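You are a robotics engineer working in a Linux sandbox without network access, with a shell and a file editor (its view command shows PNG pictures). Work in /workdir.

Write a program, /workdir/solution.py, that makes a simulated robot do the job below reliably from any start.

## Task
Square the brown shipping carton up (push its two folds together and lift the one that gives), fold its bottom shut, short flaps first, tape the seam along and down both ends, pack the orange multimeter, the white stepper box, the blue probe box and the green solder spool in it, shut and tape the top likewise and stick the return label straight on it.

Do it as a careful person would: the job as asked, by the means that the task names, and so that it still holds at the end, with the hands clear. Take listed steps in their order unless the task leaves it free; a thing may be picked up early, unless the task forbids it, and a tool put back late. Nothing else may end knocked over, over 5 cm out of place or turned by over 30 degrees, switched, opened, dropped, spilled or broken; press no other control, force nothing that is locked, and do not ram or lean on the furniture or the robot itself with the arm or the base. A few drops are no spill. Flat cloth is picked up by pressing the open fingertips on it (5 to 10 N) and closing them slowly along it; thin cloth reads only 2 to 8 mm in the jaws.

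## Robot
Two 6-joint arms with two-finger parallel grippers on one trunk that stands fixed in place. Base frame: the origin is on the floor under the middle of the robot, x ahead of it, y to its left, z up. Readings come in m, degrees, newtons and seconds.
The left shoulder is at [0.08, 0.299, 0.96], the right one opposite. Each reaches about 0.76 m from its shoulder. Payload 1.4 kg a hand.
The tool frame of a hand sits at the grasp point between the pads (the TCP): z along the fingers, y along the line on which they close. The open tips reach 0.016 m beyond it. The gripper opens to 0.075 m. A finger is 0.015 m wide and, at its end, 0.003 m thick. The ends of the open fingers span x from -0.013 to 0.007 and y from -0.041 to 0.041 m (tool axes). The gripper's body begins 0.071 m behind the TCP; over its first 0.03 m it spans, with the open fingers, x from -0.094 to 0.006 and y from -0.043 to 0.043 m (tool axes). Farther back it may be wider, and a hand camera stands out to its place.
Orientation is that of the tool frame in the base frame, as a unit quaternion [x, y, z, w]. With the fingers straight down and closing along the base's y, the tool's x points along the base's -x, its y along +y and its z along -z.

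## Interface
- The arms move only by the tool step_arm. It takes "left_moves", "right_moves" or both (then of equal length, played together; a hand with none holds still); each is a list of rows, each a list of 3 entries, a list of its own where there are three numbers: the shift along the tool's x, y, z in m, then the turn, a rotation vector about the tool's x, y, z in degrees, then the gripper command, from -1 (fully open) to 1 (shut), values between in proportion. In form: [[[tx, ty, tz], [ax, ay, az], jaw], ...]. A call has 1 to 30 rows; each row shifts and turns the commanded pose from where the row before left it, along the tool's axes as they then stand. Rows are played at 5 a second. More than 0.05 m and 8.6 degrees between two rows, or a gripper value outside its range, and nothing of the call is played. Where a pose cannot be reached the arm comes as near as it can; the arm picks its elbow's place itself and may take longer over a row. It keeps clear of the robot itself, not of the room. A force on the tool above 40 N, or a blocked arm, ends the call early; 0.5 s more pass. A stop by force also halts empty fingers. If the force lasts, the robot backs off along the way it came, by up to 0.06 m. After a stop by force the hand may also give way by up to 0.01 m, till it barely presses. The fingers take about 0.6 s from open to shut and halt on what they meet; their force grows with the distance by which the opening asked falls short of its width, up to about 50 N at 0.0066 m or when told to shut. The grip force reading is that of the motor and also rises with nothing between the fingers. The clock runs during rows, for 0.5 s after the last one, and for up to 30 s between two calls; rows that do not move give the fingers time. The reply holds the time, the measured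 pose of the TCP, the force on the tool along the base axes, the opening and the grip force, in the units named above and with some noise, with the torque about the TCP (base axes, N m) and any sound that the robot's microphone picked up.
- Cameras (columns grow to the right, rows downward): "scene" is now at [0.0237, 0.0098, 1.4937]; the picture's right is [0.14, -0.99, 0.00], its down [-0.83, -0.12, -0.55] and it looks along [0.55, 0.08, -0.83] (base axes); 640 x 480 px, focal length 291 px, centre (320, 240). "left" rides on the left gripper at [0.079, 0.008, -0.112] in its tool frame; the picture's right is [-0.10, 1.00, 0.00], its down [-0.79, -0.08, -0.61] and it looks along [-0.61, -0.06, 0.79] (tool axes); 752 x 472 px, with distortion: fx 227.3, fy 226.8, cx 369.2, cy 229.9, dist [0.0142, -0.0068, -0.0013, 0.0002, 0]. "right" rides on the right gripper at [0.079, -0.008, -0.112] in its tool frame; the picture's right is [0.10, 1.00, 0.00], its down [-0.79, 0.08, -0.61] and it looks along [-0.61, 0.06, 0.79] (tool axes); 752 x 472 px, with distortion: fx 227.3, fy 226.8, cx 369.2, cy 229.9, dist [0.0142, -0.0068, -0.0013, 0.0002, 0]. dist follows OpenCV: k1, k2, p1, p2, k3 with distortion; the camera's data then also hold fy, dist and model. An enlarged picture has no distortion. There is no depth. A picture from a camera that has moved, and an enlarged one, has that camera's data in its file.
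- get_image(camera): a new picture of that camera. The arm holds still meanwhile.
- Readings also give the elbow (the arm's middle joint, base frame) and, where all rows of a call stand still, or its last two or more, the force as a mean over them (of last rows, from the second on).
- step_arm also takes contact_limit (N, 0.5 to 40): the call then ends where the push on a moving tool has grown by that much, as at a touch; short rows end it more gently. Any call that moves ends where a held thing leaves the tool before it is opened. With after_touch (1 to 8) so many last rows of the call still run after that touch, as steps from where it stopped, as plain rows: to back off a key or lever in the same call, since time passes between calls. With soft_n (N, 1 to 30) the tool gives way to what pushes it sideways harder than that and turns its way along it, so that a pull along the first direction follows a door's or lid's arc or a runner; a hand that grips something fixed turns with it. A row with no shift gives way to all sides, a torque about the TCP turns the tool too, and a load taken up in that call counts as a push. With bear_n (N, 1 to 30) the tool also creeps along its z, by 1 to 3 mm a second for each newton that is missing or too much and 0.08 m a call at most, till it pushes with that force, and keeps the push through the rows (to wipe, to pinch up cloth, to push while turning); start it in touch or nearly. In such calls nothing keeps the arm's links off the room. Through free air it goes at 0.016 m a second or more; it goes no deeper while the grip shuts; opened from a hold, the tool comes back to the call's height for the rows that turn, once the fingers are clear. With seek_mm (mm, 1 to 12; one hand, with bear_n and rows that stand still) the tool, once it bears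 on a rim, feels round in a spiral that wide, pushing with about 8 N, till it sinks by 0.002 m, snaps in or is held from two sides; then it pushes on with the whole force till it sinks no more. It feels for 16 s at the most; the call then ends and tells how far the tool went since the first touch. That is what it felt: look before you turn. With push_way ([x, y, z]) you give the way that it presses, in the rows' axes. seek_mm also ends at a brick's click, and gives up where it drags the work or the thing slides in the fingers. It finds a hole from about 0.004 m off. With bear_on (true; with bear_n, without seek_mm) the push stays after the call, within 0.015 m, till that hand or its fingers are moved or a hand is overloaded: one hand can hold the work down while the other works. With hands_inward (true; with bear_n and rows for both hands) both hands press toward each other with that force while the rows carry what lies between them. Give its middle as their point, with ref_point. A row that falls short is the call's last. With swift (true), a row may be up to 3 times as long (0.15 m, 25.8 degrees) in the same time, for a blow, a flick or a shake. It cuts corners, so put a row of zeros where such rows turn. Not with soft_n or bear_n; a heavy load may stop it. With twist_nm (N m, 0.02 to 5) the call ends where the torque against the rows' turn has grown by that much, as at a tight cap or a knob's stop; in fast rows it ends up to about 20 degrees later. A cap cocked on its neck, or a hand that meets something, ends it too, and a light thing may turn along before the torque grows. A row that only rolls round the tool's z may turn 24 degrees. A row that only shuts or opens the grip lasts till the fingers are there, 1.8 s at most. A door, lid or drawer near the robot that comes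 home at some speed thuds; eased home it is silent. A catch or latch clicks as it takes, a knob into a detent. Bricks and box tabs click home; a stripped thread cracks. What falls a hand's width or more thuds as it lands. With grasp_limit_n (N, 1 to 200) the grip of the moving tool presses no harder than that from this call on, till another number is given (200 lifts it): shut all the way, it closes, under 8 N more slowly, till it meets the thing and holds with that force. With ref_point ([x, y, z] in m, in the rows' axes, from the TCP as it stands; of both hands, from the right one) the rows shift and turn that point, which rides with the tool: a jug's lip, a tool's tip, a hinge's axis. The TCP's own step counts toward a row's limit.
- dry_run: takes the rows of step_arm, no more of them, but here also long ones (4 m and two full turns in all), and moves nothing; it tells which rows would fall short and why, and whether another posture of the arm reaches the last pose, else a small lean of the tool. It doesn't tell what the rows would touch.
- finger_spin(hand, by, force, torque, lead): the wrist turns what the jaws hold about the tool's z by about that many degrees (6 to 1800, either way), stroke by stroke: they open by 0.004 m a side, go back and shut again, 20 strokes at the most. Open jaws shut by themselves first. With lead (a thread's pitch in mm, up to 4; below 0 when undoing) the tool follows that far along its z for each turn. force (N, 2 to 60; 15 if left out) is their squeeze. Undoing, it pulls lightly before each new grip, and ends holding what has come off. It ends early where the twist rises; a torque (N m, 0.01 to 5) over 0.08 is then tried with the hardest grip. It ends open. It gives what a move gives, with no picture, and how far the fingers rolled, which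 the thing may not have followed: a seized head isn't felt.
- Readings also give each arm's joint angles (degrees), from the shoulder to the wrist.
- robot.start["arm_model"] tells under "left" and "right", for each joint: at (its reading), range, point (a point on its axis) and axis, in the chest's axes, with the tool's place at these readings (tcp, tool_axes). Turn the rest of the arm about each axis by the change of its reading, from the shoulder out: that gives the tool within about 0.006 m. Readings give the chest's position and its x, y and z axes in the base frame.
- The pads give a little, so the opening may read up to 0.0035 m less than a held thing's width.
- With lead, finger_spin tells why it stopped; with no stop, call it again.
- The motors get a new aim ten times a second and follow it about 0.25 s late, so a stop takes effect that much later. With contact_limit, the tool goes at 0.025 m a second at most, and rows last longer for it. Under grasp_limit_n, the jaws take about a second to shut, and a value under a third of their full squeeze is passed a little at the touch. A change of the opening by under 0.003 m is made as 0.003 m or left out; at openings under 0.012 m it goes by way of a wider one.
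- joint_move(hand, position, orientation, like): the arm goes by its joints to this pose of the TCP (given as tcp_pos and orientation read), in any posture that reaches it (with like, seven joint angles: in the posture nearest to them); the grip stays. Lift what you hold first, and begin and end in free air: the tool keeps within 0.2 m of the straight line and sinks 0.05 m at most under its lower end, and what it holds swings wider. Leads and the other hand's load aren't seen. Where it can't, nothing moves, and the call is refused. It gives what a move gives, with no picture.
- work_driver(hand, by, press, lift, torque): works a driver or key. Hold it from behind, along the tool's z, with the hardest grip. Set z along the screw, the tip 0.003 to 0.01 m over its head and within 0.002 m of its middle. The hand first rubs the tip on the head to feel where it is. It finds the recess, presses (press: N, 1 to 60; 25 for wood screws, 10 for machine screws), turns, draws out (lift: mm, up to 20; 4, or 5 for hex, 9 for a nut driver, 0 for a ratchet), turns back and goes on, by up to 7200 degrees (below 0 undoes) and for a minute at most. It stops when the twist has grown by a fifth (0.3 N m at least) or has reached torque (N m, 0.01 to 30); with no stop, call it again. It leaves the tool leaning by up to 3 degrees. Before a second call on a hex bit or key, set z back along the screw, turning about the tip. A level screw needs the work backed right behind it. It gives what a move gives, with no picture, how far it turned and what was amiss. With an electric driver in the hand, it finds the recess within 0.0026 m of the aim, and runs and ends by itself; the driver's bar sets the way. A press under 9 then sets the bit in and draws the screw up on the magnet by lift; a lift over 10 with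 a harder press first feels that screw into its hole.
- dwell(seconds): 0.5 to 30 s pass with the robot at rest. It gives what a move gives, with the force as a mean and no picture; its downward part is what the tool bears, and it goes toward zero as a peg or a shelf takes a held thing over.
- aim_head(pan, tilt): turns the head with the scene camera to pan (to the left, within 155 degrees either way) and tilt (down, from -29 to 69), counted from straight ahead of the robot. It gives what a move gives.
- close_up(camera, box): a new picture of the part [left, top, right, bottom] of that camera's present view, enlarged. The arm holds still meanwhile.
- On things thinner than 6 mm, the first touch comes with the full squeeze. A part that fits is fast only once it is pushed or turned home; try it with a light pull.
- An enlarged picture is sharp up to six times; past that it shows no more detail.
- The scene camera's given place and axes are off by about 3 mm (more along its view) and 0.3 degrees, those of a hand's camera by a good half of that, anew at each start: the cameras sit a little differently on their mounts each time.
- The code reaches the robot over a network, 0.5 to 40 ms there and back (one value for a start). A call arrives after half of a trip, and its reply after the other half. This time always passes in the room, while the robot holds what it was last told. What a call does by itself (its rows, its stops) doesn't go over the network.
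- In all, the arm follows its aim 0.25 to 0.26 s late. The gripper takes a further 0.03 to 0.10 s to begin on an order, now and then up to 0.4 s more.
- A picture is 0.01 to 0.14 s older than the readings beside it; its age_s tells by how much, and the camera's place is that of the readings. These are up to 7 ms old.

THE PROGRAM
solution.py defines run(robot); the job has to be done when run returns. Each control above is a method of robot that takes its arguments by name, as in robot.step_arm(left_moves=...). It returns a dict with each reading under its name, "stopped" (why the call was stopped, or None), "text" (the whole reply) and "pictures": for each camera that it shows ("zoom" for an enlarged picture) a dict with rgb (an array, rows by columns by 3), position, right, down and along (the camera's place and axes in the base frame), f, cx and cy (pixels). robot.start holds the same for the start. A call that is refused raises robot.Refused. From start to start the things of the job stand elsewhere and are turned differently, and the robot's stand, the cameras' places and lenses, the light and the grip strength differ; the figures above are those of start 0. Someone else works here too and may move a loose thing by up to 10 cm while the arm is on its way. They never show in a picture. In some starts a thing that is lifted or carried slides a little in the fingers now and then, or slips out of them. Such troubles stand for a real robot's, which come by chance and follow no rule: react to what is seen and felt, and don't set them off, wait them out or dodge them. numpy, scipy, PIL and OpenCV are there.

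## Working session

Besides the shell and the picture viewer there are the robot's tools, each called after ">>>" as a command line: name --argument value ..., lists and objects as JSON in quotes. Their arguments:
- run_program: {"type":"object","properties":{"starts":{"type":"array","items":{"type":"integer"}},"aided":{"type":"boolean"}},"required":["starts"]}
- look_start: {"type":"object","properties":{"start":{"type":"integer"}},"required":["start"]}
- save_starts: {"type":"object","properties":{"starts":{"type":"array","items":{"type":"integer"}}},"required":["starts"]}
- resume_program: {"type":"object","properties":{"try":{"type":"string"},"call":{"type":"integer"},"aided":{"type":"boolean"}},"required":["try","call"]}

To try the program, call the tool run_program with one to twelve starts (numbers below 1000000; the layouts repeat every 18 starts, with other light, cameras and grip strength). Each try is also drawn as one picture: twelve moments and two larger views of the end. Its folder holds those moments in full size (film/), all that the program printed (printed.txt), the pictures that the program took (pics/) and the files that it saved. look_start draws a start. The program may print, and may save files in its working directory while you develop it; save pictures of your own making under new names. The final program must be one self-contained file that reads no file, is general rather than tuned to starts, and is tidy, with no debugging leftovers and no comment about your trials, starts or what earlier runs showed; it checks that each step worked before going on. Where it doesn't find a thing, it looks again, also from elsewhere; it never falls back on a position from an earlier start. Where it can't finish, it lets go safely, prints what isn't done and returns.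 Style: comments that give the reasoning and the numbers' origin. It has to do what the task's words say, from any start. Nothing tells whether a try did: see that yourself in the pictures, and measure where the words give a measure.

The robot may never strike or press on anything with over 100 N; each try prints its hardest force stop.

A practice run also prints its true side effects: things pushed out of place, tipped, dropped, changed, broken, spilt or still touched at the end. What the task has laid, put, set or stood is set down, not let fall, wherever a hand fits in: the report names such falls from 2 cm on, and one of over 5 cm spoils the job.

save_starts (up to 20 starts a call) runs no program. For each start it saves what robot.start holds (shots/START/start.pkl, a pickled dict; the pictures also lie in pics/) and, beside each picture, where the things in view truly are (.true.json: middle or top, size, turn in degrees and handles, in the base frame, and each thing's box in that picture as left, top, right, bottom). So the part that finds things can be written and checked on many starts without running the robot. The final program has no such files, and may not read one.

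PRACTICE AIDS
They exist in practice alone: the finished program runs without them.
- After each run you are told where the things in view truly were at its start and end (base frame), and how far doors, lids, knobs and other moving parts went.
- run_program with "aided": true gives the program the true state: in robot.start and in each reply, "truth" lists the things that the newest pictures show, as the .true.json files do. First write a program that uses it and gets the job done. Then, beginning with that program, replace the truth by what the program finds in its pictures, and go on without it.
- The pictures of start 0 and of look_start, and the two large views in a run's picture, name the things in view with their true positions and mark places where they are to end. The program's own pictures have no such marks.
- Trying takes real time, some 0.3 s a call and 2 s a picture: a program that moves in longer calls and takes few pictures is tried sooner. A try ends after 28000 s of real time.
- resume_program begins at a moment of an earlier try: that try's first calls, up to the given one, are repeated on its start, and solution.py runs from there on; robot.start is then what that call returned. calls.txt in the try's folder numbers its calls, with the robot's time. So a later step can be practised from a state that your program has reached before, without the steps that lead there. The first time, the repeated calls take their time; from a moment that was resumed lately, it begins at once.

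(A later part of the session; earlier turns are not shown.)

```bash
cd /workdir && cat src/body.py src/carton.py src/things.py src/route.py src/calib.py
```

```text
from rig import *

# One finger's outline in the tool frame, measured in side views of the hand: x, z and the thickness there.
FINGER = np.array([(0.005, 0.016, 0.003), (-0.008, 0.016, 0.003), (-0.03, -0.008, 0.008), (-0.06, -0.04, 0.018), (-0.095, -0.056, 0.022),
                   (-0.095, -0.071, 0.022), (0.005, -0.071, 0.022), (0.005, -0.053, 0.022), (0.005, -0.005, 0.007), (0.005, 0.016, 0.003)])


def beads(points, radius, gap):
    """Balls (x, y, z, radius) strung along a line of points."""
    points = np.asarray(points, float)
    centres = np.vstack([np.linspace(a, b, 2 + int(np.linalg.norm(b - a) / gap)) for a, b in zip(points, points[1:])])
    return np.column_stack([centres, np.full(len(centres), radius)])


def hand_balls(hand, width):
    """The gripper as balls in the tool frame: fingers, plate, motor and camera."""
    parts = []
    for side in (1, -1):
        for out in (0, 1):
            parts.append(beads([(x, side * (width / 2 + out * thick), z) for x, z, thick in FINGER], 0.0, 0.012))
    parts.append(beads([(-0.087, -0.036, -0.079), (-0.002, -0.036, -0.079), (-0.002, 0.036, -0.079), (-0.087, 0.036, -0.079), (-0.087, -0.036, -0.079)], 0.008, 0.012))
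    parts.append(beads([(-0.044, 0, -0.1), (-0.044, 0, -0.175)], 0.033, 0.02))
    parts.append(beads([(-0.07, 0, -0.098), (-0.082, 0, -0.098)], 0.018, 0.02))
    parts.append(beads([(-0.01, 0, -0.124), (0.07, 0.008 * SIDE[hand], -0.124)], 0.005, 0.012))
    parts.append([(0.081, 0.008 * SIDE[hand], -0.121, 0.016)])
    return np.vstack(parts)


def arm_balls(hand, T, own):
    """The whole arm as balls in the base frame, with the tool, whose own balls are given, at T."""
    frames = links(hand, solve_joints(hand, T)[0])
    own = np.column_stack([apply(T, own[:, :3]), own[:, 3]])
    wrist_motor = apply(frames[3], [(WRIST_LINK, 0, 0.04), (WRIST_LINK, 0, 0.07)])
    elbow, wrist = frames[2][:3, 3], frames[3][:3, 3]
    return np.vstack([own, beads(wrist_motor, 0.031, 0.03), beads([apply(frames[2], (0.04, 0, FOREARM_RISE)), wrist], 0.04, 0.03),
                      beads([frames[1][:3, 3], elbow], 0.045, 0.04)])


class Block:
    """A box, its upright edges rounded if need be (as far as to a cylinder)."""

    def __init__(self, name, T, size, rounding=0.0):
        self.name, self.T, self.half, self.rounding = name, T, np.asarray(size, float) / 2, rounding

    def corners(self):
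        turn = np.radians(np.arange(0, 360, 15) + 7.5) if self.rounding else np.radians((45, 135, 225, 315))
        round_ = np.column_stack([np.cos(turn), np.sin(turn)])
        flat = np.sign(round_) * (self.half[:2] - self.rounding) + self.rounding * round_
        return apply(self.T, [(x, y, z) for x, y in flat for z in (-self.half[2], self.half[2])])

    def balls(self, T):
        """Its upright edges, as balls in the frame T."""
        return np.column_stack([apply(inv(T), self.corners()), np.zeros(len(self.corners()))])

    def distance(self, balls):
        d = np.abs(apply(inv(self.T), balls[:, :3])) - self.half
        flat = d[:, :2] + self.rounding
        d = np.column_stack([np.linalg.norm(np.maximum(flat, 0), axis=1) + np.minimum(flat.max(1), 0) - self.rounding, d[:, 2]])
        return np.linalg.norm(np.maximum(d, 0), axis=1) + np.minimum(d.max(1), 0) - balls[:, 3]


def clearance(balls, blocks):
    return min((block.distance(balls).min() for block in blocks), default=1.0)
from body import *

# The carton, measured to the middle of its card: half length, half width, wall height, flap length, card thickness.
HALF_L, HALF_W, WALL, FLAP, CARD = 0.1115, 0.0768, 0.091, 0.076, 0.0035
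# The short flaps hinge one card lower than the long ones.
SHORT_DROP = 0.004
# Each wall and its flap are named by where they stand; this is the way out of the carton there.
OUT = {"far": AHEAD, "near": -AHEAD, "left": LEFT, "right": -LEFT}


@dataclass
class Carton:
    """The carton as a tube that may shear. Its frame T lies in the middle of the rim that is being worked on, with y
    along the seam and z out of that end: upwards, or towards the robot while it lies on its near wall."""
    x: float
    y: float
    yaw: float
    skew: float = 0.0  # degrees from square; below 0 the far wall stands to the right of the near one
    lying: bool = False
    under: float = 0.0  # the flaps of the other end; a flap is at 0 in line with its wall and at 90 when shut
    far: float = 0.0
    near: float = 0.0
    left: float = 0.0
    right: float = 0.0

    @property
    def T(self):
        if self.lying:
            height = CARD / 2 + HALF_W * np.cos(np.radians(self.skew))
            return pose((self.x, self.y, TABLE + height), rot(UP, self.yaw) @ rot(LEFT, -90)) @ pose(WALL / 2 * UP)
        return pose((self.x, self.y, TABLE + WALL + (CARD / 2 if self.under else FLAP)), rot(UP, self.yaw))

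    def way(self, x=0.0, y=0.0, z=0.0):
        return self.T[:3, :3] @ vec(x, y, z)

    def flap(self, name, angle=0.0):
        """A frame in the middle of the hinge with z along the flap, in the carton's own axes where the flap is upright."""
        shear, out = rot(UP, self.skew), OUT[name]
        hinge = pose(HALF_W * shear @ out) if out[0] else pose(HALF_L * out - SHORT_DROP * UP, shear)
        return self.T @ hinge @ pose(R=rot(np.cross(out, UP), angle))

    def on_flap(self, name, angle, r, off=0.0, along=0.0):
        """The point r from the hinge, off the flap's middle plane outwards, and along the hinge from its middle."""
        return apply(self.flap(name, angle), r * UP + off * OUT[name] + along * np.abs(np.cross(UP, OUT[name])))

    def blocks(self):
        blocks = []
        for name, out in OUT.items():
            flat = vec(CARD, 2 * HALF_L, 0) if out[0] else vec(2 * HALF_W, CARD, 0)
            drop, slots = (0.0, -0.009 * LEFT) if out[0] else (SHORT_DROP, -0.009 * AHEAD)
            lower_hinge = self.flap(name) @ pose((2 * drop - WALL) * UP, rot(np.cross(out, UP), 180 - self.under))
            blocks += [Block(name + " wall", self.flap(name) @ pose((drop - WALL / 2) * UP), flat + (WALL - 2 * drop) * UP),
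                       Block(name + " flap", self.flap(name, getattr(self, name)) @ pose(FLAP / 2 * UP), flat + slots + FLAP * UP),
                       Block(name + " lower flap", lower_hinge @ pose(FLAP / 2 * UP), flat + slots + FLAP * UP)]
        return blocks


def leaning(frame, tip, toward_y, toward_x=0.0, roll=0.0, own=TIP):
    """A hand over tip (a base-frame point) with its jaws along the frame's x and its camera towards y, then rolled and leant."""
    R = frame[:3, :3] @ rot(LEFT, toward_x) @ rot(AHEAD, -toward_y) @ axes(-UP, LEFT) @ rot(UP, roll)
    return pose(np.asarray(tip, float) - R @ own, R)
from carton import *

# Sizes in m, measured on the things: the first is the one that the jaws span.
ITEMS = {"multimeter": (0.056, 0.11, 0.031), "stepper box": (0.052, 0.052, 0.038), "probe box": (0.04, 0.07, 0.024), "spool": (0.052, 0.052, 0.028)}
LABEL_LENGTH, LABEL_WIDTH, FEEDER_HEIGHT = 0.114, 0.076, 0.075
# The tape gun's frame is in the middle of its handle: x towards the roller, z along the roller's axis.
HANDLE_WIDTH, ROLLER, ROLLER_RADIUS = 0.022, vec(0.229, -0.033, 0), 0.012
ROLL, ROLL_RADIUS = vec(0.123, 0.027, 0), 0.054


class Fixed:
    def __init__(self, *blocks):
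        self.parts = list(blocks)

    def blocks(self):
        return self.parts


@dataclass
class Loose:
    """A thing that lies on the table."""
    x: float
    y: float
    yaw: float
    height = 0.0

    @property
    def T(self):
        return pose((self.x, self.y, TABLE + self.height), rot(UP, self.yaw))


@dataclass
class Item(Loose):
    name: str = ""
    size: tuple = ()

    def blocks(self):
        return [Block(self.name, self.T @ pose(self.size[2] / 2 * UP), self.size, self.size[0] / 2 * (self.name == "spool"))]


class Feeder(Loose):
    """Its frame is in the middle of the label, with x away from the end that juts out."""
    height = FEEDER_HEIGHT

    def blocks(self):
        return [Block("label", self.T, (LABEL_LENGTH, LABEL_WIDTH, 0.001)),
                Block("feeder", self.T @ pose((0.026, 0, -FEEDER_HEIGHT / 2)), (0.118, 0.12, FEEDER_HEIGHT), 0.006)]


def gun_blocks(T):
    return [Block("roll", T @ pose(ROLL), (2 * ROLL_RADIUS, 2 * ROLL_RADIUS, 0.054), ROLL_RADIUS),
            Block("handle", T, (0.125, HANDLE_WIDTH, 0.028)), Block("head", T @ pose((0.21, -0.02, 0)), (0.07, 0.05, 0.056))]


class Gun(Loose):
    """It lies on the flat of its roll."""
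    height = 0.031

    def blocks(self):
        return gun_blocks(self.T)


def apart(thing, others):
    """The gap between a thing and the nearest of the others, from their corners."""
    def corners(blocks):
        return np.vstack([block.balls(np.eye(4)) for block in blocks])
    own, theirs = thing.blocks(), [block for each in others for block in each.blocks()]
    return min(clearance(corners(own), theirs), clearance(corners(theirs), own))


def loose_and_standing(world, *skip):
    """All that stands on the table."""
    return [thing for name, thing in world.items() if name not in ("table", "trunk") + skip]
from things import *


def other(hand):
    return "left" if hand == "right" else "right"


class Room:
    """What one arm, and the thing in its hand, has to keep clear of just now."""

    def __init__(self, rig, hand, width=None, skip=()):
        self.hand, self.arm = hand, rig.arm[hand]
        self.own = np.vstack([hand_balls(hand, rig.width(hand) if width is None else width), self.arm.load])
        self.blocks = [block for name, thing in rig.world.items() if name not in skip for block in thing.blocks()]
        second = other(hand)
        self.second = arm_balls(second, rig.goal(second), np.vstack([hand_balls(second, rig.width(second)), rig.arm[second].load]))

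    def gap(self, T):
        balls = arm_balls(self.hand, T, self.own)
        apart = cdist(balls[:, :3], self.second[:, :3]) - balls[:, 3:] - self.second[:, 3]
        return min(clearance(balls, self.blocks), apart.min())


def joint_path(arm, postures):
    """Tool poses along straight lines in joint space, about 0.025 m or 5 degrees apart."""
    path = []
    for a, b in zip(postures, postures[1:]):
        count = 1 + int(np.max(np.abs(b - a) / (3, 3, 3, 5, 5, 6)))
        path += [arm.true_pose(q, 0) for q in np.linspace(a, b, count + 1)[1:]]
    return path


def travel(rig, hand, T, jaw=None, speed=0.045, wanted=0.035):
    """A long way through free air. Tipping the whole arm back about its shoulder lifts the hand over what is in the
    way, and drawing the elbow in takes it round; both are used as little as will do."""
    arm = rig.arm[hand]
    need(arm.margin(T) > -2, "a pose is out of the %s arm's reach" % hand)
    room = Room(rig, hand)
    start, end = arm.joints_for(arm.goal), arm.joints_for(T)
    ends = room.gap(arm.goal), room.gap(T)
    best = (-np.inf, None)
    for first, last, drawn_in in sorted(product((0, 8, 18, 30), (0, 8, 18, 30), (0, 30)), key=sum):
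        vias = [np.clip(q + vec(0, -back - drawn_in, drawn_in, 0, 0, 0), JOINT_LOW + 3, JOINT_HIGH - 3) for q, back in ((start, first), (end, last))]
        path = joint_path(arm, [start, *vias, end])
        score = np.inf
        for P in path:
            # Near either end the gap need only grow with the distance from that end.
            due = min(wanted, *(gap - 0.003 + 0.3 * np.linalg.norm(P[:3, 3] - E[:3, 3]) for gap, E in zip(ends, (arm.goal, T))))
            score = min(score, room.gap(P) - due)
            if score < best[0]:
                break
        if score > best[0]:
            best = (score, path)
        if score >= 0:
            break
    need(best[0] > -0.02, "the %s arm finds no free way" % hand)
    rig.move({hand: best[1]}, None if jaw is None else {hand: jaw}, speed=speed, turn=speed * 180, push={hand: NO_PUSH})


def parked(hand):
    """High and to the side, out of the head camera's view of the table."""
    return pose((0.24, SIDE[hand] * 0.56, 1.06), axes((0.3, SIDE[hand] * 0.3, -1), (-1, 0, 0)))


def park(rig, *hands):
    for hand in hands:
        if not np.allclose(rig.goal(hand), parked(hand), atol=0.01):
            travel(rig, hand, parked(hand))


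def best_way(rig, ways, width=0.0, skip=(), enough=(12, 0.012)):
    """Of the ways (cost, hand, poses, result), the one that best keeps the joints off their limits and the arm off
    other things: a degree or a millimetre short of enough counts as one unit of cost. None if there is none."""
    rooms = {hand: Room(rig, hand, width, skip) for hand in HANDS}
    best = (np.inf, None)
    for cost, hand, poses, result in sorted(ways, key=lambda way: way[0]):
        if cost >= best[0]:
            break
        margin = min(rig.arm[hand].margin(T) for T in poses)
        cost += max(0, enough[0] - margin)
        if margin > 0 and cost < best[0]:
            gap = min(rooms[hand].gap(T) for T in poses)
            cost += 1000 * max(0, enough[1] - gap)
            if gap > 0.002 and cost < best[0]:
                best = (cost, result)
    return best[1]
from route import *

# Left-hand poses (mirrored for the right) for the self-calibration: place of the TCP, point it aims at, roll.
# They spread each joint over the range that the job uses, and stay over 0.15 m above the table.
SURVEY = [((0.36, 0.38, 0.98), (0.55, 0.15, 0.74), -30), ((0.42, 0.28, 0.91), (0.48, 0.20, 0.74), 20),
          ((0.46, 0.22, 0.93), (0.50, -0.15, 0.80), -70), ((0.30, 0.22, 0.92), (0.62, 0.10, 0.76), 0),
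          ((0.44, 0.08, 0.90), (0.48, 0.05, 0.74), -15), ((0.36, 0.05, 1.03), (0.60, 0.15, 0.76), 60),
          ((0.36, -0.06, 0.93), (0.52, -0.12, 0.74), 10), ((0.45, 0.0, 0.98), (0.62, -0.20, 0.80), -60),
          ((0.28, 0.12, 0.92), (0.48, 0.0, 0.74), 85), ((0.44, 0.16, 1.04), (0.72, 0.05, 0.88), 15)]
# The gripper's own outline in its camera's picture.
OWN_GRIPPER = np.array([[150, 472], [160, 290], [275, 170], [335, 170], [335, 300], [405, 300], [405, 170], [465, 170], [585, 290], [595, 472]])


def features(cam, on_hand):
    grey = cv2.cvtColor(cam.rgb, cv2.COLOR_RGB2GRAY)
    mask = np.ones(grey.shape, np.uint8)
    if on_hand:
        cv2.fillPoly(mask, [OWN_GRIPPER], 0)
    else:
        grey = cv2.GaussianBlur(grey, (0, 0), 0.8)
    keys, descriptors = cv2.SIFT_create(1500, 3, 0.015, 10, 1.6, True).detectAndCompute(grey, mask)
    if len(keys) < 20:
        return None
    return cam.own_rays([k.pt for k in keys]), np.sqrt(descriptors / descriptors.sum(1, keepdims=True))


def match_features(found, first_hand):
    """Pairs of rays (picture, picture, ray, ray) that show the same point."""
    pairs = []
    for j in range(first_hand, len(found)):
        for i in range(j):
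            if found[i] is None or found[j] is None:
                continue
            (rays_i, looks_i), (rays_j, looks_j) = found[i], found[j]
            distance = 2 - 2 * looks_i @ looks_j.T
            two = np.partition(distance, 1, axis=1)
            clear = np.flatnonzero(two[:, 0] < 0.6 * two[:, 1])
            if len(clear) < 12:
                continue
            a, b = rays_i[clear], rays_j[distance[clear].argmin(1)]
            good = cv2.findEssentialMat(a[:, :2] / a[:, 2:], b[:, :2] / b[:, 2:], np.eye(3), cv2.RANSAC, 0.999, 0.004)[1]
            if good is not None and good.sum() >= 12:
                good = good[:, 0] > 0
                pairs.append((np.full(good.sum(), i), np.full(good.sum(), j), a[good], b[good]))
    if not pairs:
        raise Failed("the cameras show too little to calibrate the arms")
    return [np.concatenate(column) for column in zip(*pairs)]


def survey(rig):
    """Hand-camera pictures from many postures, each with its joint readings."""
    shots = []
    for hand in HANDS:
        mirror = vec(1, SIDE[hand], 1)
        for place, target, roll in SURVEY:
            place, target = mirror * place, mirror * target
            rig.swing(hand, pose(place, axes(target - place, (-1, 0, -1)) @ rot(UP, roll * SIDE[hand])))
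            rig.reply = rig.robot.dwell(seconds=0.5)
            cam = Camera(rig.robot.get_image(camera=hand)["pictures"][hand])
            q = (rig.joints(hand) + solve_joints(hand, rig.read(hand))[0]) / 2
            shots.append(dict(hand=hand, cam=cam, q=q, heading=np.tanh(2 * rig.lag(hand) / DEAD_BAND), seat=inv(rig.read(hand)) @ cam.T))
        rig.swing(hand, parked(hand))
    return shots


def calibrate(rig, tiles, shots):
    """Fit each arm's joint zeros, base shift and camera mount so that matched rays of all cameras meet."""
    i, j, a, b = match_features([features(c, False) for c in tiles] + [features(s["cam"], True) for s in shots], len(tiles))
    # Spread of each unknown: the wrist joints err by degrees, the mounts as the robot's description says.
    one_arm = [1, 1, 1, 3, 3, 3] + [0.015] * 3 + [0.0017] * 3 + [0.18] * 3
    spread = np.array(one_arm * 2 + [0.003] * 3 + [0.3] * 3)
    head_poses = [c.T for c in tiles]

    def cameras(x):
        x = x * spread
        for k, hand in enumerate(HANDS):
            arm, own = rig.arm[hand], x[15 * k:15 * k + 15]
            arm.zero, arm.base, arm.mount = own[:6], own[6:9], small_pose(own[9:])
        rig.head_mount = small_pose(x[30:])
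        return np.array([T @ rig.head_mount for T in head_poses]
                        + [rig.arm[s["hand"]].true_pose(s["q"], s["heading"]) @ s["seat"] @ rig.arm[s["hand"]].mount for s in shots])

    def misses(x):
        T = cameras(x)
        ray_a, ray_b = np.einsum("nij,nj->ni", T[i, :3, :3], a), np.einsum("nij,nj->ni", T[j, :3, :3], b)
        between = T[j, :3, 3] - T[i, :3, 3]
        plane_a, plane_b = np.cross(between, ray_a), np.cross(between, ray_b)
        return 227 * (plane_a * ray_b).sum(1) / np.sqrt((plane_a ** 2).sum(1) + (plane_b ** 2).sum(1))

    x = np.zeros(len(spread))
    for reach in (20, 8, 3, 1.5, 1, 0.7, 0.7):
        miss = misses(x)
        slope = np.array([(misses(x + 1e-3 * e) - miss) / 1e-3 for e in np.eye(len(x))]).T
        step = np.zeros(len(x))
        for _ in range(5):
            weight = 1 / (1 + ((miss + slope @ step) / reach) ** 2)
            step = -np.linalg.solve((slope.T * weight) @ slope + np.eye(len(x)), slope.T @ (weight * miss) + x)
        x += step
    error = np.median(np.abs(misses(x)))
    for cam, T in zip(tiles + [s["cam"] for s in shots], cameras(x)):
        cam.T = T
    for hand in HANDS:
        rig.arm[hand].goal = rig.at(hand)
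    return error, len(i)
```

```bash
cd /workdir && cat src/sight.py src/shape.py
```

```text
from carton import *


def silhouette(cam, blocks):
    mask = np.zeros(cam.rgb.shape[:2], np.uint8)
    for block in blocks:
        cv2.fillConvexPoly(mask, cv2.convexHull(np.round(16 * cam.project(block.corners())).astype(np.int32)), 1, cv2.LINE_8, 4)
    return closed(mask)


def in_view(rig, cam):
    """The pixels that no arm hides."""
    mask = np.ones(cam.rgb.shape[:2], np.uint8)
    for hand in HANDS:
        T, width = rig.at(hand), rig.width(hand)
        balls = arm_balls(hand, T, hand_balls(hand, width))
        depth = apply(inv(cam.T), balls[:, :3])[:, 2]
        for centre, radius in zip(cam.project(balls[depth > 0.1, :3]), (cam.K[0, 0] * (balls[:, 3] + 0.012) / depth)[depth > 0.1]):
            cv2.circle(mask, tuple(np.round(centre).astype(int).tolist()), int(radius), 0, -1)
        fingers = apply(T, [(x, side * (width / 2 + thick), z) for x, z, thick in FINGER for side in (1, -1)])
        cv2.fillConvexPoly(mask, cv2.convexHull(np.round(cam.project(fingers)).astype(np.int32)), 0)
    return mask > 0


def look_at(rig, point, half):
    """An enlarged head-camera picture that reaches about half metres above and below the point."""
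    cam = rig.overview
    height, width = cam.rgb.shape[:2]
    reach = min(height / 2, cam.K[0, 0] * half / apply(inv(cam.T), point)[2]) * vec(width / height, 1)
    centre = np.clip(cam.project(point), reach, vec(width, height) - reach)
    return rig.look("scene", np.r_[centre - reach, centre + reach])


def balanced(rig, cam):
    """The picture smoothed, and scaled so that the bare table is (1, 1, 1)."""
    return cv2.GaussianBlur(cam.rgb.astype(np.float32), (0, 0), 1.2) / rig.grey.astype(np.float32)


def card_pixels(colour):
    # Red less blue is 0.17 or more of a card pixel's sum; the table's is 0 and the white poster's under 0.08.
    return colour[..., 0] - colour[..., 2] > 0.125 * colour.sum(-1) + 0.01


def carton_pixels(colour):
    """The card with its dark cut edges, and with the slots between the flaps filled in."""
    card = card_pixels(colour)
    grey = colour.mean(-1)
    dark_lines = grey < 0.72 * cv2.morphologyEx(grey, cv2.MORPH_CLOSE, np.ones((11, 11), np.uint8))
    return closed(card | (grown(card, 10) & dark_lines))


def fit(cam, seen, known, guess, steps, blurs=(16, 8, 4, 2)):
    """Change the guess's fields (by about their steps at a time) until its silhouette covers the seen pixels.
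    Gives the result and the share of its outline, where in view, that lies on theirs."""
    size = (seen.shape[1] // 2, seen.shape[0] // 2)

    def soft(mask, blur):
        return cv2.GaussianBlur(cv2.resize((mask * known).astype(np.float32), size, interpolation=cv2.INTER_AREA), (0, 0), blur / 2).ravel()

    def model(x):
        return replace(guess, **{name: getattr(guess, name) + step * value for (name, step), value in zip(steps.items(), x)})

    x = np.zeros(len(steps))
    for blur in blurs:
        target = soft(seen, blur)
        for _ in range(6):
            drawn = soft(silhouette(cam, model(x).blocks()), blur)
            slope = np.array([soft(silhouette(cam, model(x + e).blocks()), blur) - drawn for e in np.eye(len(x))])
            normal = slope @ slope.T
            change = np.linalg.solve(normal + (0.002 * normal.max() + 1e-6) * np.eye(len(x)), slope @ (target - drawn))
            x += np.clip(change, -blur, blur)
            if np.abs(change).max() < 0.03 * blur:
                break
    return model(x), agreement(silhouette(cam, model(x).blocks()), seen, known)


def agreement(drawn, seen, known, band=5):
    """The share of the pixels just inside a drawn outline that are seen, less that of the pixels just outside."""
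    depth = cv2.distanceTransform(np.uint8(drawn), cv2.DIST_L2, 3) - cv2.distanceTransform(np.uint8(~drawn), cv2.DIST_L2, 3)
    inside, outside = [seen[(np.abs(depth - side * band) < band / 2) & known] for side in (1, -1)]
    return float(inside.mean() - outside.mean()) if min(len(inside), len(outside)) > 50 else 0.0


def carried_over(mask, source, cam):
    """A mask of one head-camera picture as it lies in another (the head stands still)."""
    H = cam.K @ cam.T[:3, :3].T @ source.T[:3, :3] @ np.linalg.inv(source.K)
    return cv2.warpPerspective(mask.astype(np.float32), H, cam.rgb.shape[1::-1]) > 0.3


def grown(mask, pixels):
    return cv2.dilate(mask.astype(np.uint8), cv2.getStructuringElement(cv2.MORPH_ELLIPSE, (2 * pixels + 1,) * 2)) > 0


def closed(mask, pixels=7):
    square = np.ones((2 * pixels + 1,) * 2, np.uint8)
    return cv2.morphologyEx(mask.astype(np.uint8), cv2.MORPH_CLOSE, square) > 0


def note_clutter(rig, carton):
    """Card-coloured things other than the carton (the poster's drawings, the tape roll) are left out of later fits."""
    cam = rig.overview
    rig.clutter = grown(card_pixels(balanced(rig, cam)) & ~grown(silhouette(cam, carton.blocks()), 4), 1)


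def see_carton(rig, guess, *loose):
    """The carton's place, and the named other fields, from a fresh picture."""
    cam = look_at(rig, guess.T[:3, 3] - guess.way(z=WALL / 2), 0.19)
    steps = dict(x=0.002, y=0.002, yaw=1.0) | dict.fromkeys(loose, 2.0)
    known = in_view(rig, cam) & ~carried_over(rig.clutter, rig.overview, cam)
    return fit(cam, carton_pixels(balanced(rig, cam)), known, guess, steps)
from find import *

# Where the carton stands to be turned over: far enough out for level hands, short of the leaflet.
TUMBLE_PLACE = dict(x=0.51, y=-0.02, yaw=0.0)


def note(rig, **changes):
    """Tell the world model what has just been done to the carton."""
    rig.world["carton"] = replace(rig.world["carton"], **changes)
    return rig.world["carton"]


def work_place(rig, ahead, left, yaw):
    return dict(x=rig.place[0] + ahead, y=rig.place[1] + left, yaw=yaw)


def between(box, place, share):
    return replace(box, **{key: getattr(box, key) + share * (value - getattr(box, key)) for key, value in place.items()})


def middle(box):
    return box.T @ pose(-WALL / 2 * UP)


def tumbled(box, pitch, depth, lift):
    """The middle of a carton that is pitched forwards and would, without the lift, just touch the table."""
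    low = depth * abs(np.cos(np.radians(pitch))) + (HALF_W + CARD / 2) * abs(np.sin(np.radians(pitch)))
    return pose((box.x, box.y, TABLE + low + lift), rot(UP, box.yaw) @ rot(LEFT, pitch))


def hover(rig, plan):
    """Bring the hands to the poses and openings that plan(carton) gives. The carton may be moved meanwhile."""
    for _ in range(4):
        for hand, (T, width) in plan(rig.world["carton"]).items():
            rig.arm[hand].push_at = TIP
            travel(rig, hand, T, jaw_for(width))
        if not carton_moved(rig):
            return rig.world["carton"]
    raise Failed("the carton does not stay in its place")


def pinch(rig, hand, grasp, back, opening=0.04):
    """Take a flap between the jaws at grasp(carton), coming in against back (in the carton's axes)."""
    box = hover(rig, lambda box: {hand: (shifted(grasp(box), box.way(*back)), opening)})
    rig.reach({hand: grasp(box)}, speed=0.015)
    need(0.0012 < rig.shut(hand) < 0.006, "the %s hand has missed its flap" % hand)
    return box


def let_go(rig, hand, back, opening=0.03):
    rig.press({hand: NO_PUSH}, 2)
    rig.open(hand, opening)
    rig.move({hand: shifted(rig.goal(hand), back)}, speed=0.02)


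def slide(rig, hand, place):
    """Take the carton, held by a flap, across the table; 3 mm of lift keep its edges from catching."""
    box = rig.world["carton"]
    own = inv(box.T) @ rig.goal(hand)
    path = [between(box, place, share).T @ own for share in np.linspace(0, 1, 7)]
    rig.press({hand: NO_PUSH}, 2)
    rig.move({hand: [shifted(T, 0.003 * UP) for T in path] + path[-1:]}, speed=0.008, turn=3)
    rig.settle(hand)
    note(rig, **place)
    return see_carton(rig)


# Squaring. The left fingertips stand on the table against the left fold; the upper tip of the slightly open right
# hand goes into the groove of the right fold, which is the one that can rise.
PRY_OPENING = 0.013
FOLD_TIP = {"left": vec(0.005, -0.003, 0.016), "right": vec(0.005, PRY_OPENING / 2 + 0.003, 0.016)}


def seat(box):
    """A frame on the table under the middle of the wall that the carton lies on."""
    return pose((box.x, box.y, TABLE), rot(UP, box.yaw)) @ pose(-HALF_W * np.sin(np.radians(box.skew)) * LEFT)


def at_fold(S, hand, style, y, z):
    along, lean, tilt = style
    R = S[:3, :3] @ rot(AHEAD, -SIDE[hand] * lean) @ rot(LEFT, -tilt) @ axes(-UP, -AHEAD)
    return pose(apply(S, (along, y, z)) - R @ FOLD_TIP[hand], R)


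def fold_arc(angle):
    """Where the right fingertip is (across, up) when the right wall has risen by this angle."""
    return -0.108 - 0.15 * np.cos(np.radians(angle)), 0.0035 + 0.15 * np.sin(np.radians(angle))


def fold_styles(rig, box):
    """For each hand the place along the fold, the outward lean and the forward tilt that it can use here."""
    S, styles = seat(box), {}
    stations = {"left": [(0.12, 0.003), (0.1, 0.003), (-0.01, 0.015)],
                "right": [(-0.272, 0.0095), fold_arc(45), fold_arc(90), fold_arc(90) - vec(0.11, 0), fold_arc(137) - vec(0.11, 0)]}
    for hand, points in stations.items():
        ways = [(200 * abs(along) + 0.3 * abs(lean - 30) + 0.1 * abs(tilt - 30), hand, [at_fold(S, hand, (along, lean, tilt), *p) for p in points], (along, lean, tilt))
                for along, lean, tilt in product((0, -0.015, 0.015), (30, 22) if hand == "left" else (30,), (30, 20, 10, 0, 40))]
        styles[hand] = best_way(rig, ways, PRY_OPENING, skip=("carton", "table"))
        need(styles[hand], "the %s hand has no room at the carton's fold" % hand)
    return styles


def square_up(rig):
    box = see_carton(rig, "skew")
    if abs(box.skew) < 12:
        return
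    risen = max(0.0, 90 + box.skew)
    start = {"left": vec(0.106, 0.003), "right": vec(-0.2615, 0.0095) if risen < 8 else vec(*fold_arc(risen))}

    def tips(box, out, up):
        return {h: at_fold(seat(box), h, style, *(start[h] + (SIDE[h] * out, up))) for h, style in fold_styles(rig, box).items()}

    def pushes(left, right):
        return {"left": S[:3, :3] @ left, "right": S[:3, :3] @ right}

    box = hover(rig, lambda box: {h: (T, PRY_OPENING * (h == "right")) for h, T in tips(box, 0.012, 0.05).items()})
    S, style = seat(box), fold_styles(rig, box)
    for hand in HANDS:
        rig.arm[hand].push_at = FOLD_TIP[hand]
    rig.reach(tips(box, 0.01, 0.015), speed=0.015)
    rig.reach(tips(box, 0.008, 0.004))
    rig.move({h: [T] * 3 for h, T in tips(box, 0.008, 0).items()}, push=pushes((0, 0, -2), (0, 0, -2)))
    rig.move(tips(box, 0, 0), speed=0.003, push=pushes((0, -3, -2), (0, 3, -2)))
    if risen < 8:
        # The flat creases hold until the squeeze is some 15 N with the fold lifted by a centimetre.
        rig.press(pushes((0, -8, -6), (0, 8, -2)), 4)
        paths = {"left": [rig.goal("left")] * 4, "right": [shifted(rig.goal("right"), 0.012 * UP)] * 4}
        for force in (8, 11, 13, 15, 17, 19):
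            if not rig.move(paths, push=pushes((0, -force, -6), (0, force, 0)), may_stop=True):
                break
            if apply(inv(S) @ rig.at("right"), FOLD_TIP["right"])[2] > 0.022:
                break
    # The squeeze has shifted the carton a little: the left fingertips tell where its fold is now.
    S = S @ pose((apply(inv(S) @ rig.at("left"), FOLD_TIP["left"])[1] - 0.1015) * LEFT)

    def swing_wall(angles, forces, left=None, bear=0.0, down=0.0):
        # The push leads from the rising fold to the anchored one, so that the carton is neither lifted nor dragged.
        leads = [force * unit((0, 0.22 + 0.15 * np.cos(a), -0.15 * np.sin(a))) for a, force in zip(np.radians(angles), forces)]
        paths = {"right": [at_fold(S, "right", style["right"], *fold_arc(a)) for a in angles]}
        if left is not None:
            paths["left"] = [at_fold(S, "left", style["left"], *left)] * len(angles)
        rig.move(paths, speed=0.008, push={"right": [S[:3, :3] @ lead - down * UP for lead in leads],
                                           "left": [S[:3, :3] @ vec(0, -0.7 * lead[1], -bear) for lead in leads]})

    for angles in ((12, 12, 20, 20, 30), (45, 60, 75, 90, 90)):
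        angles = np.maximum(angles, risen)
        swing_wall(angles, np.interp(angles, (12, 20, 30, 45, 60, 75), (16, 13, 9, 7, 5, 4)), (0.1005, 0.003), bear=6)
        note(rig, skew=angles[-1] - 90.0)
        note(rig, **dict(zip("xy", apply(S, HALF_W * np.sin(np.radians(angles[-1] - 90)) * LEFT))))
        need(abs(see_carton(rig, "skew").skew + 90 - angles[-1]) < 15, "the carton has not opened")
    # Card springs back by half of its bend, so it is bent 45 degrees past square. To have room for that, the carton
    # first goes to the right end of the patch that it lay on.
    swing_wall([90] * 2, [3] * 2, (0.1035, 0.003))
    swing_wall([90] * 2, [3] * 2, (0.1025, 0.015))
    S = S @ pose(-0.11 * LEFT)
    swing_wall([90] * 2, [3] * 2, (0.1005, 0.015))
    swing_wall([92] * 2, [2] * 2, down=5)
    rig.move({"left": [at_fold(S, "left", style["left"], *p) for p in ((0.12, 0.035), (0.21, 0.14))]}, push={"left": NO_PUSH})
    swing_wall((105, 120, 130, 138, 138, 138), [2] * 6, down=4)
    swing_wall((130, 115, 100, 85, 70), [0] * 5)
    rig.move({"right": shifted(rig.goal("right"), S[:3, :3] @ vec(0, -0.03, 0.06))})
    note(rig, x=S[0, 3], y=S[1, 3], skew=-6.0)
    park(rig, *HANDS)
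    need(abs(see_carton(rig, "skew").skew) < 12, "the carton has not stayed square")


def raising(box, place, hand, lean, pitch):
    """The grasp on the upper long flap of the lying carton, and the path that stands it up with that end on top.
    The hand comes pitched down a little; as its jaws shut, the carton tips by as much on its far edge."""
    def own(pitch):
        return inv(middle(box)) @ leaning(box.T, box.on_flap("far", 0, 0.045, 0, SIDE[hand] * (lean - 25) / 1000), SIDE[hand] * lean, pitch, 90 - 90 * SIDE[hand])

    depth = WALL / 2 + (CARD / 2 if box.under else FLAP)
    edge = apply(middle(box), (-HALF_W - CARD / 2, 0, -depth))
    x, y, _ = edge + rot(box.way(y=1), pitch) @ (middle(box)[:3, 3] - edge)
    path = [tumbled(between(replace(box, x=x, y=y), place, min(1, 1.3 * share)), (pitch - 90) * (1 - share), depth,
                    0.025 * abs(np.sin(np.pi * share)) ** 0.6) @ own(0) for share in np.linspace(0, 1, 9)]
    return [shifted(middle(box) @ own(pitch), -0.003 * UP)] + path


def stand_up(rig):
    box = see_carton(rig, "skew", any_way_up=True)
    if not box.lying:
        return
    place = work_place(rig, -0.015, 0.03, 0.0)
    ways = [(abs(pitch - 15) + 0.1 * abs(lean - 40), hand, raising(box, place, hand, lean, pitch), (hand, lean, pitch))
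            for hand, lean, pitch in product(HANDS, (25, 35, 45, 55, 62), (10, 15, 20, 25))]
    way = best_way(rig, ways, 0.05, skip=("carton",))
    need(way, "no hand can raise the carton where it lies")
    hand = way[0]
    box = pinch(rig, hand, lambda box: raising(box, place, *way)[0], (0.012, 0.03 * SIDE[hand], 0.05), 0.05)
    rig.move({hand: raising(box, place, *way)[1:]}, speed=0.01, turn=4)
    rig.settle(hand)
    box = note(rig, lying=False, **place)
    let_go(rig, hand, box.way(0, 0.02 * SIDE[hand], 0.06))
    park(rig, hand)
    need(not see_carton(rig, "skew", any_way_up=True).lying, "the carton has not stood up")


def clasp(rig, hands_at, places, width, own):
    """Squeeze the carton between its end walls with 8 N and take its middle through the places(carton).
    hands_at(out) gives both hands in the frame of that middle, out from the walls."""
    def both(C, out):
        return {h: C @ T for h, T in hands_at(out).items()}

    box = hover(rig, lambda box: {h: (shifted(T, 0.06 * UP), width) for h, T in both(middle(box), 0.03).items()})
    path = places(box)
    for hand in HANDS:
        rig.arm[hand].push_at = own[hand]
    rig.reach({h: [T, both(middle(box), 0.012)[h]] for h, T in both(middle(box), 0.025).items()}, speed=0.02)
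    rig.move(both(middle(box), 0), speed=0.004)
    rig.press({h: -SIDE[h] * box.way(y=8) for h in HANDS}, 4)
    rig.move({h: [both(C, 0)[h] for C in path] for h in HANDS}, speed=0.008, turn=3, push={h: [-SIDE[h] * 8 * C[:3, 1] for C in path] for h in HANDS})
    rig.press(dict.fromkeys(HANDS, NO_PUSH), 4)
    rig.move(both(path[-1], 0.025), speed=0.008)
    rig.move({h: shifted(T, 0.1 * UP) for h, T in both(path[-1], 0.035).items()})


def swivel(rig, place):
    """Turn the shut carton on the table, between the fingertips' straight edges, and then shift it."""
    def places(box):
        turned = [replace(box, yaw=yaw) for yaw in np.linspace(box.yaw, place["yaw"], 6)]
        return [shifted(middle(b), 0.003 * UP) for b in turned + [replace(box, **place)]] + [middle(replace(box, **place))]

    def fingers(hand, lean, tilt, out=0.0):
        return leaning(np.eye(4), (0, SIDE[hand] * (HALF_L + CARD / 2 + out), 0.01), SIDE[hand] * lean, tilt, 90 + 90 * SIDE[hand] * np.sign(40 - lean), edge(lean))

    def edge(lean):
        # The straight edge of the fingers takes a small lean; the slanted edge needs a large one.
        return vec(0.004 if lean < 40 else -0.007, 0, 0.016)

    style = {}
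    for hand in HANDS:
        ways = [(0.1 * abs(tilt + 20) + 0.05 * lean, hand, [C @ fingers(hand, lean, tilt) for C in places(rig.world["carton"])], (lean, tilt))
                for lean, tilt in product((22, 35, 58), (0, -20, -40, -60, -75))]
        style[hand] = best_way(rig, ways, 0.04, skip=("carton",))
        need(style[hand], "the %s hand cannot turn the carton" % hand)
    clasp(rig, lambda out: {h: fingers(h, *style[h], out) for h in HANDS}, places, 0.04, {h: edge(style[h][0]) for h in HANDS})
    note(rig, **place)
    park(rig, *HANDS)
    return see_carton(rig)


def tip_over(rig):
    """Lay the carton, taped end up, on its far side. Each open hand straddles a near upright edge, and the edge of
    its outer pad, which grips where the fingers' backs would slide, bears on the end wall."""
    box = see_carton(rig, any_way_up=True)
    if box.lying:
        return
    if abs(box.yaw) > 8 or np.hypot(box.x - TUMBLE_PLACE["x"], box.y - TUMBLE_PLACE["y"]) > 0.02:
        need(abs(swivel(rig, TUMBLE_PLACE).yaw) < 12, "the carton has not turned")
    turns = {h: rot(LEFT, 15) @ rot(UP, -SIDE[h] * 38) @ axes(AHEAD, -UP) for h in HANDS}
    pads = {h: vec(-0.0015, np.sign(R[1, 1]) * SIDE[h] * MAX_OPENING / 2, 0.016) for h, R in turns.items()}

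    def hands_at(out):
        return {h: pose(vec(0.03 - HALF_W - 0.4 * out, SIDE[h] * (HALF_L + CARD / 2 + out), -0.005) - R @ pads[h], R) for h, R in turns.items()}

    def places(box):
        steps = [(pitch, 0.02) for pitch in (0, 10, 20, 30, 45, 60, 75)] + [(90, 0.015), (90, 0)]
        return [tumbled(replace(box, x=box.x - 0.06 * pitch / 90), pitch, WALL / 2 + FLAP, lift) for pitch, lift in steps]

    clasp(rig, hands_at, places, MAX_OPENING, pads)
    box = rig.world["carton"]
    rig.world["carton"] = Carton(box.x - 0.06, box.y, box.yaw, -box.skew, lying=True, under=90)
    park(rig, *HANDS)
    need(see_carton(rig, any_way_up=True).lying, "the carton has not tipped over")
```

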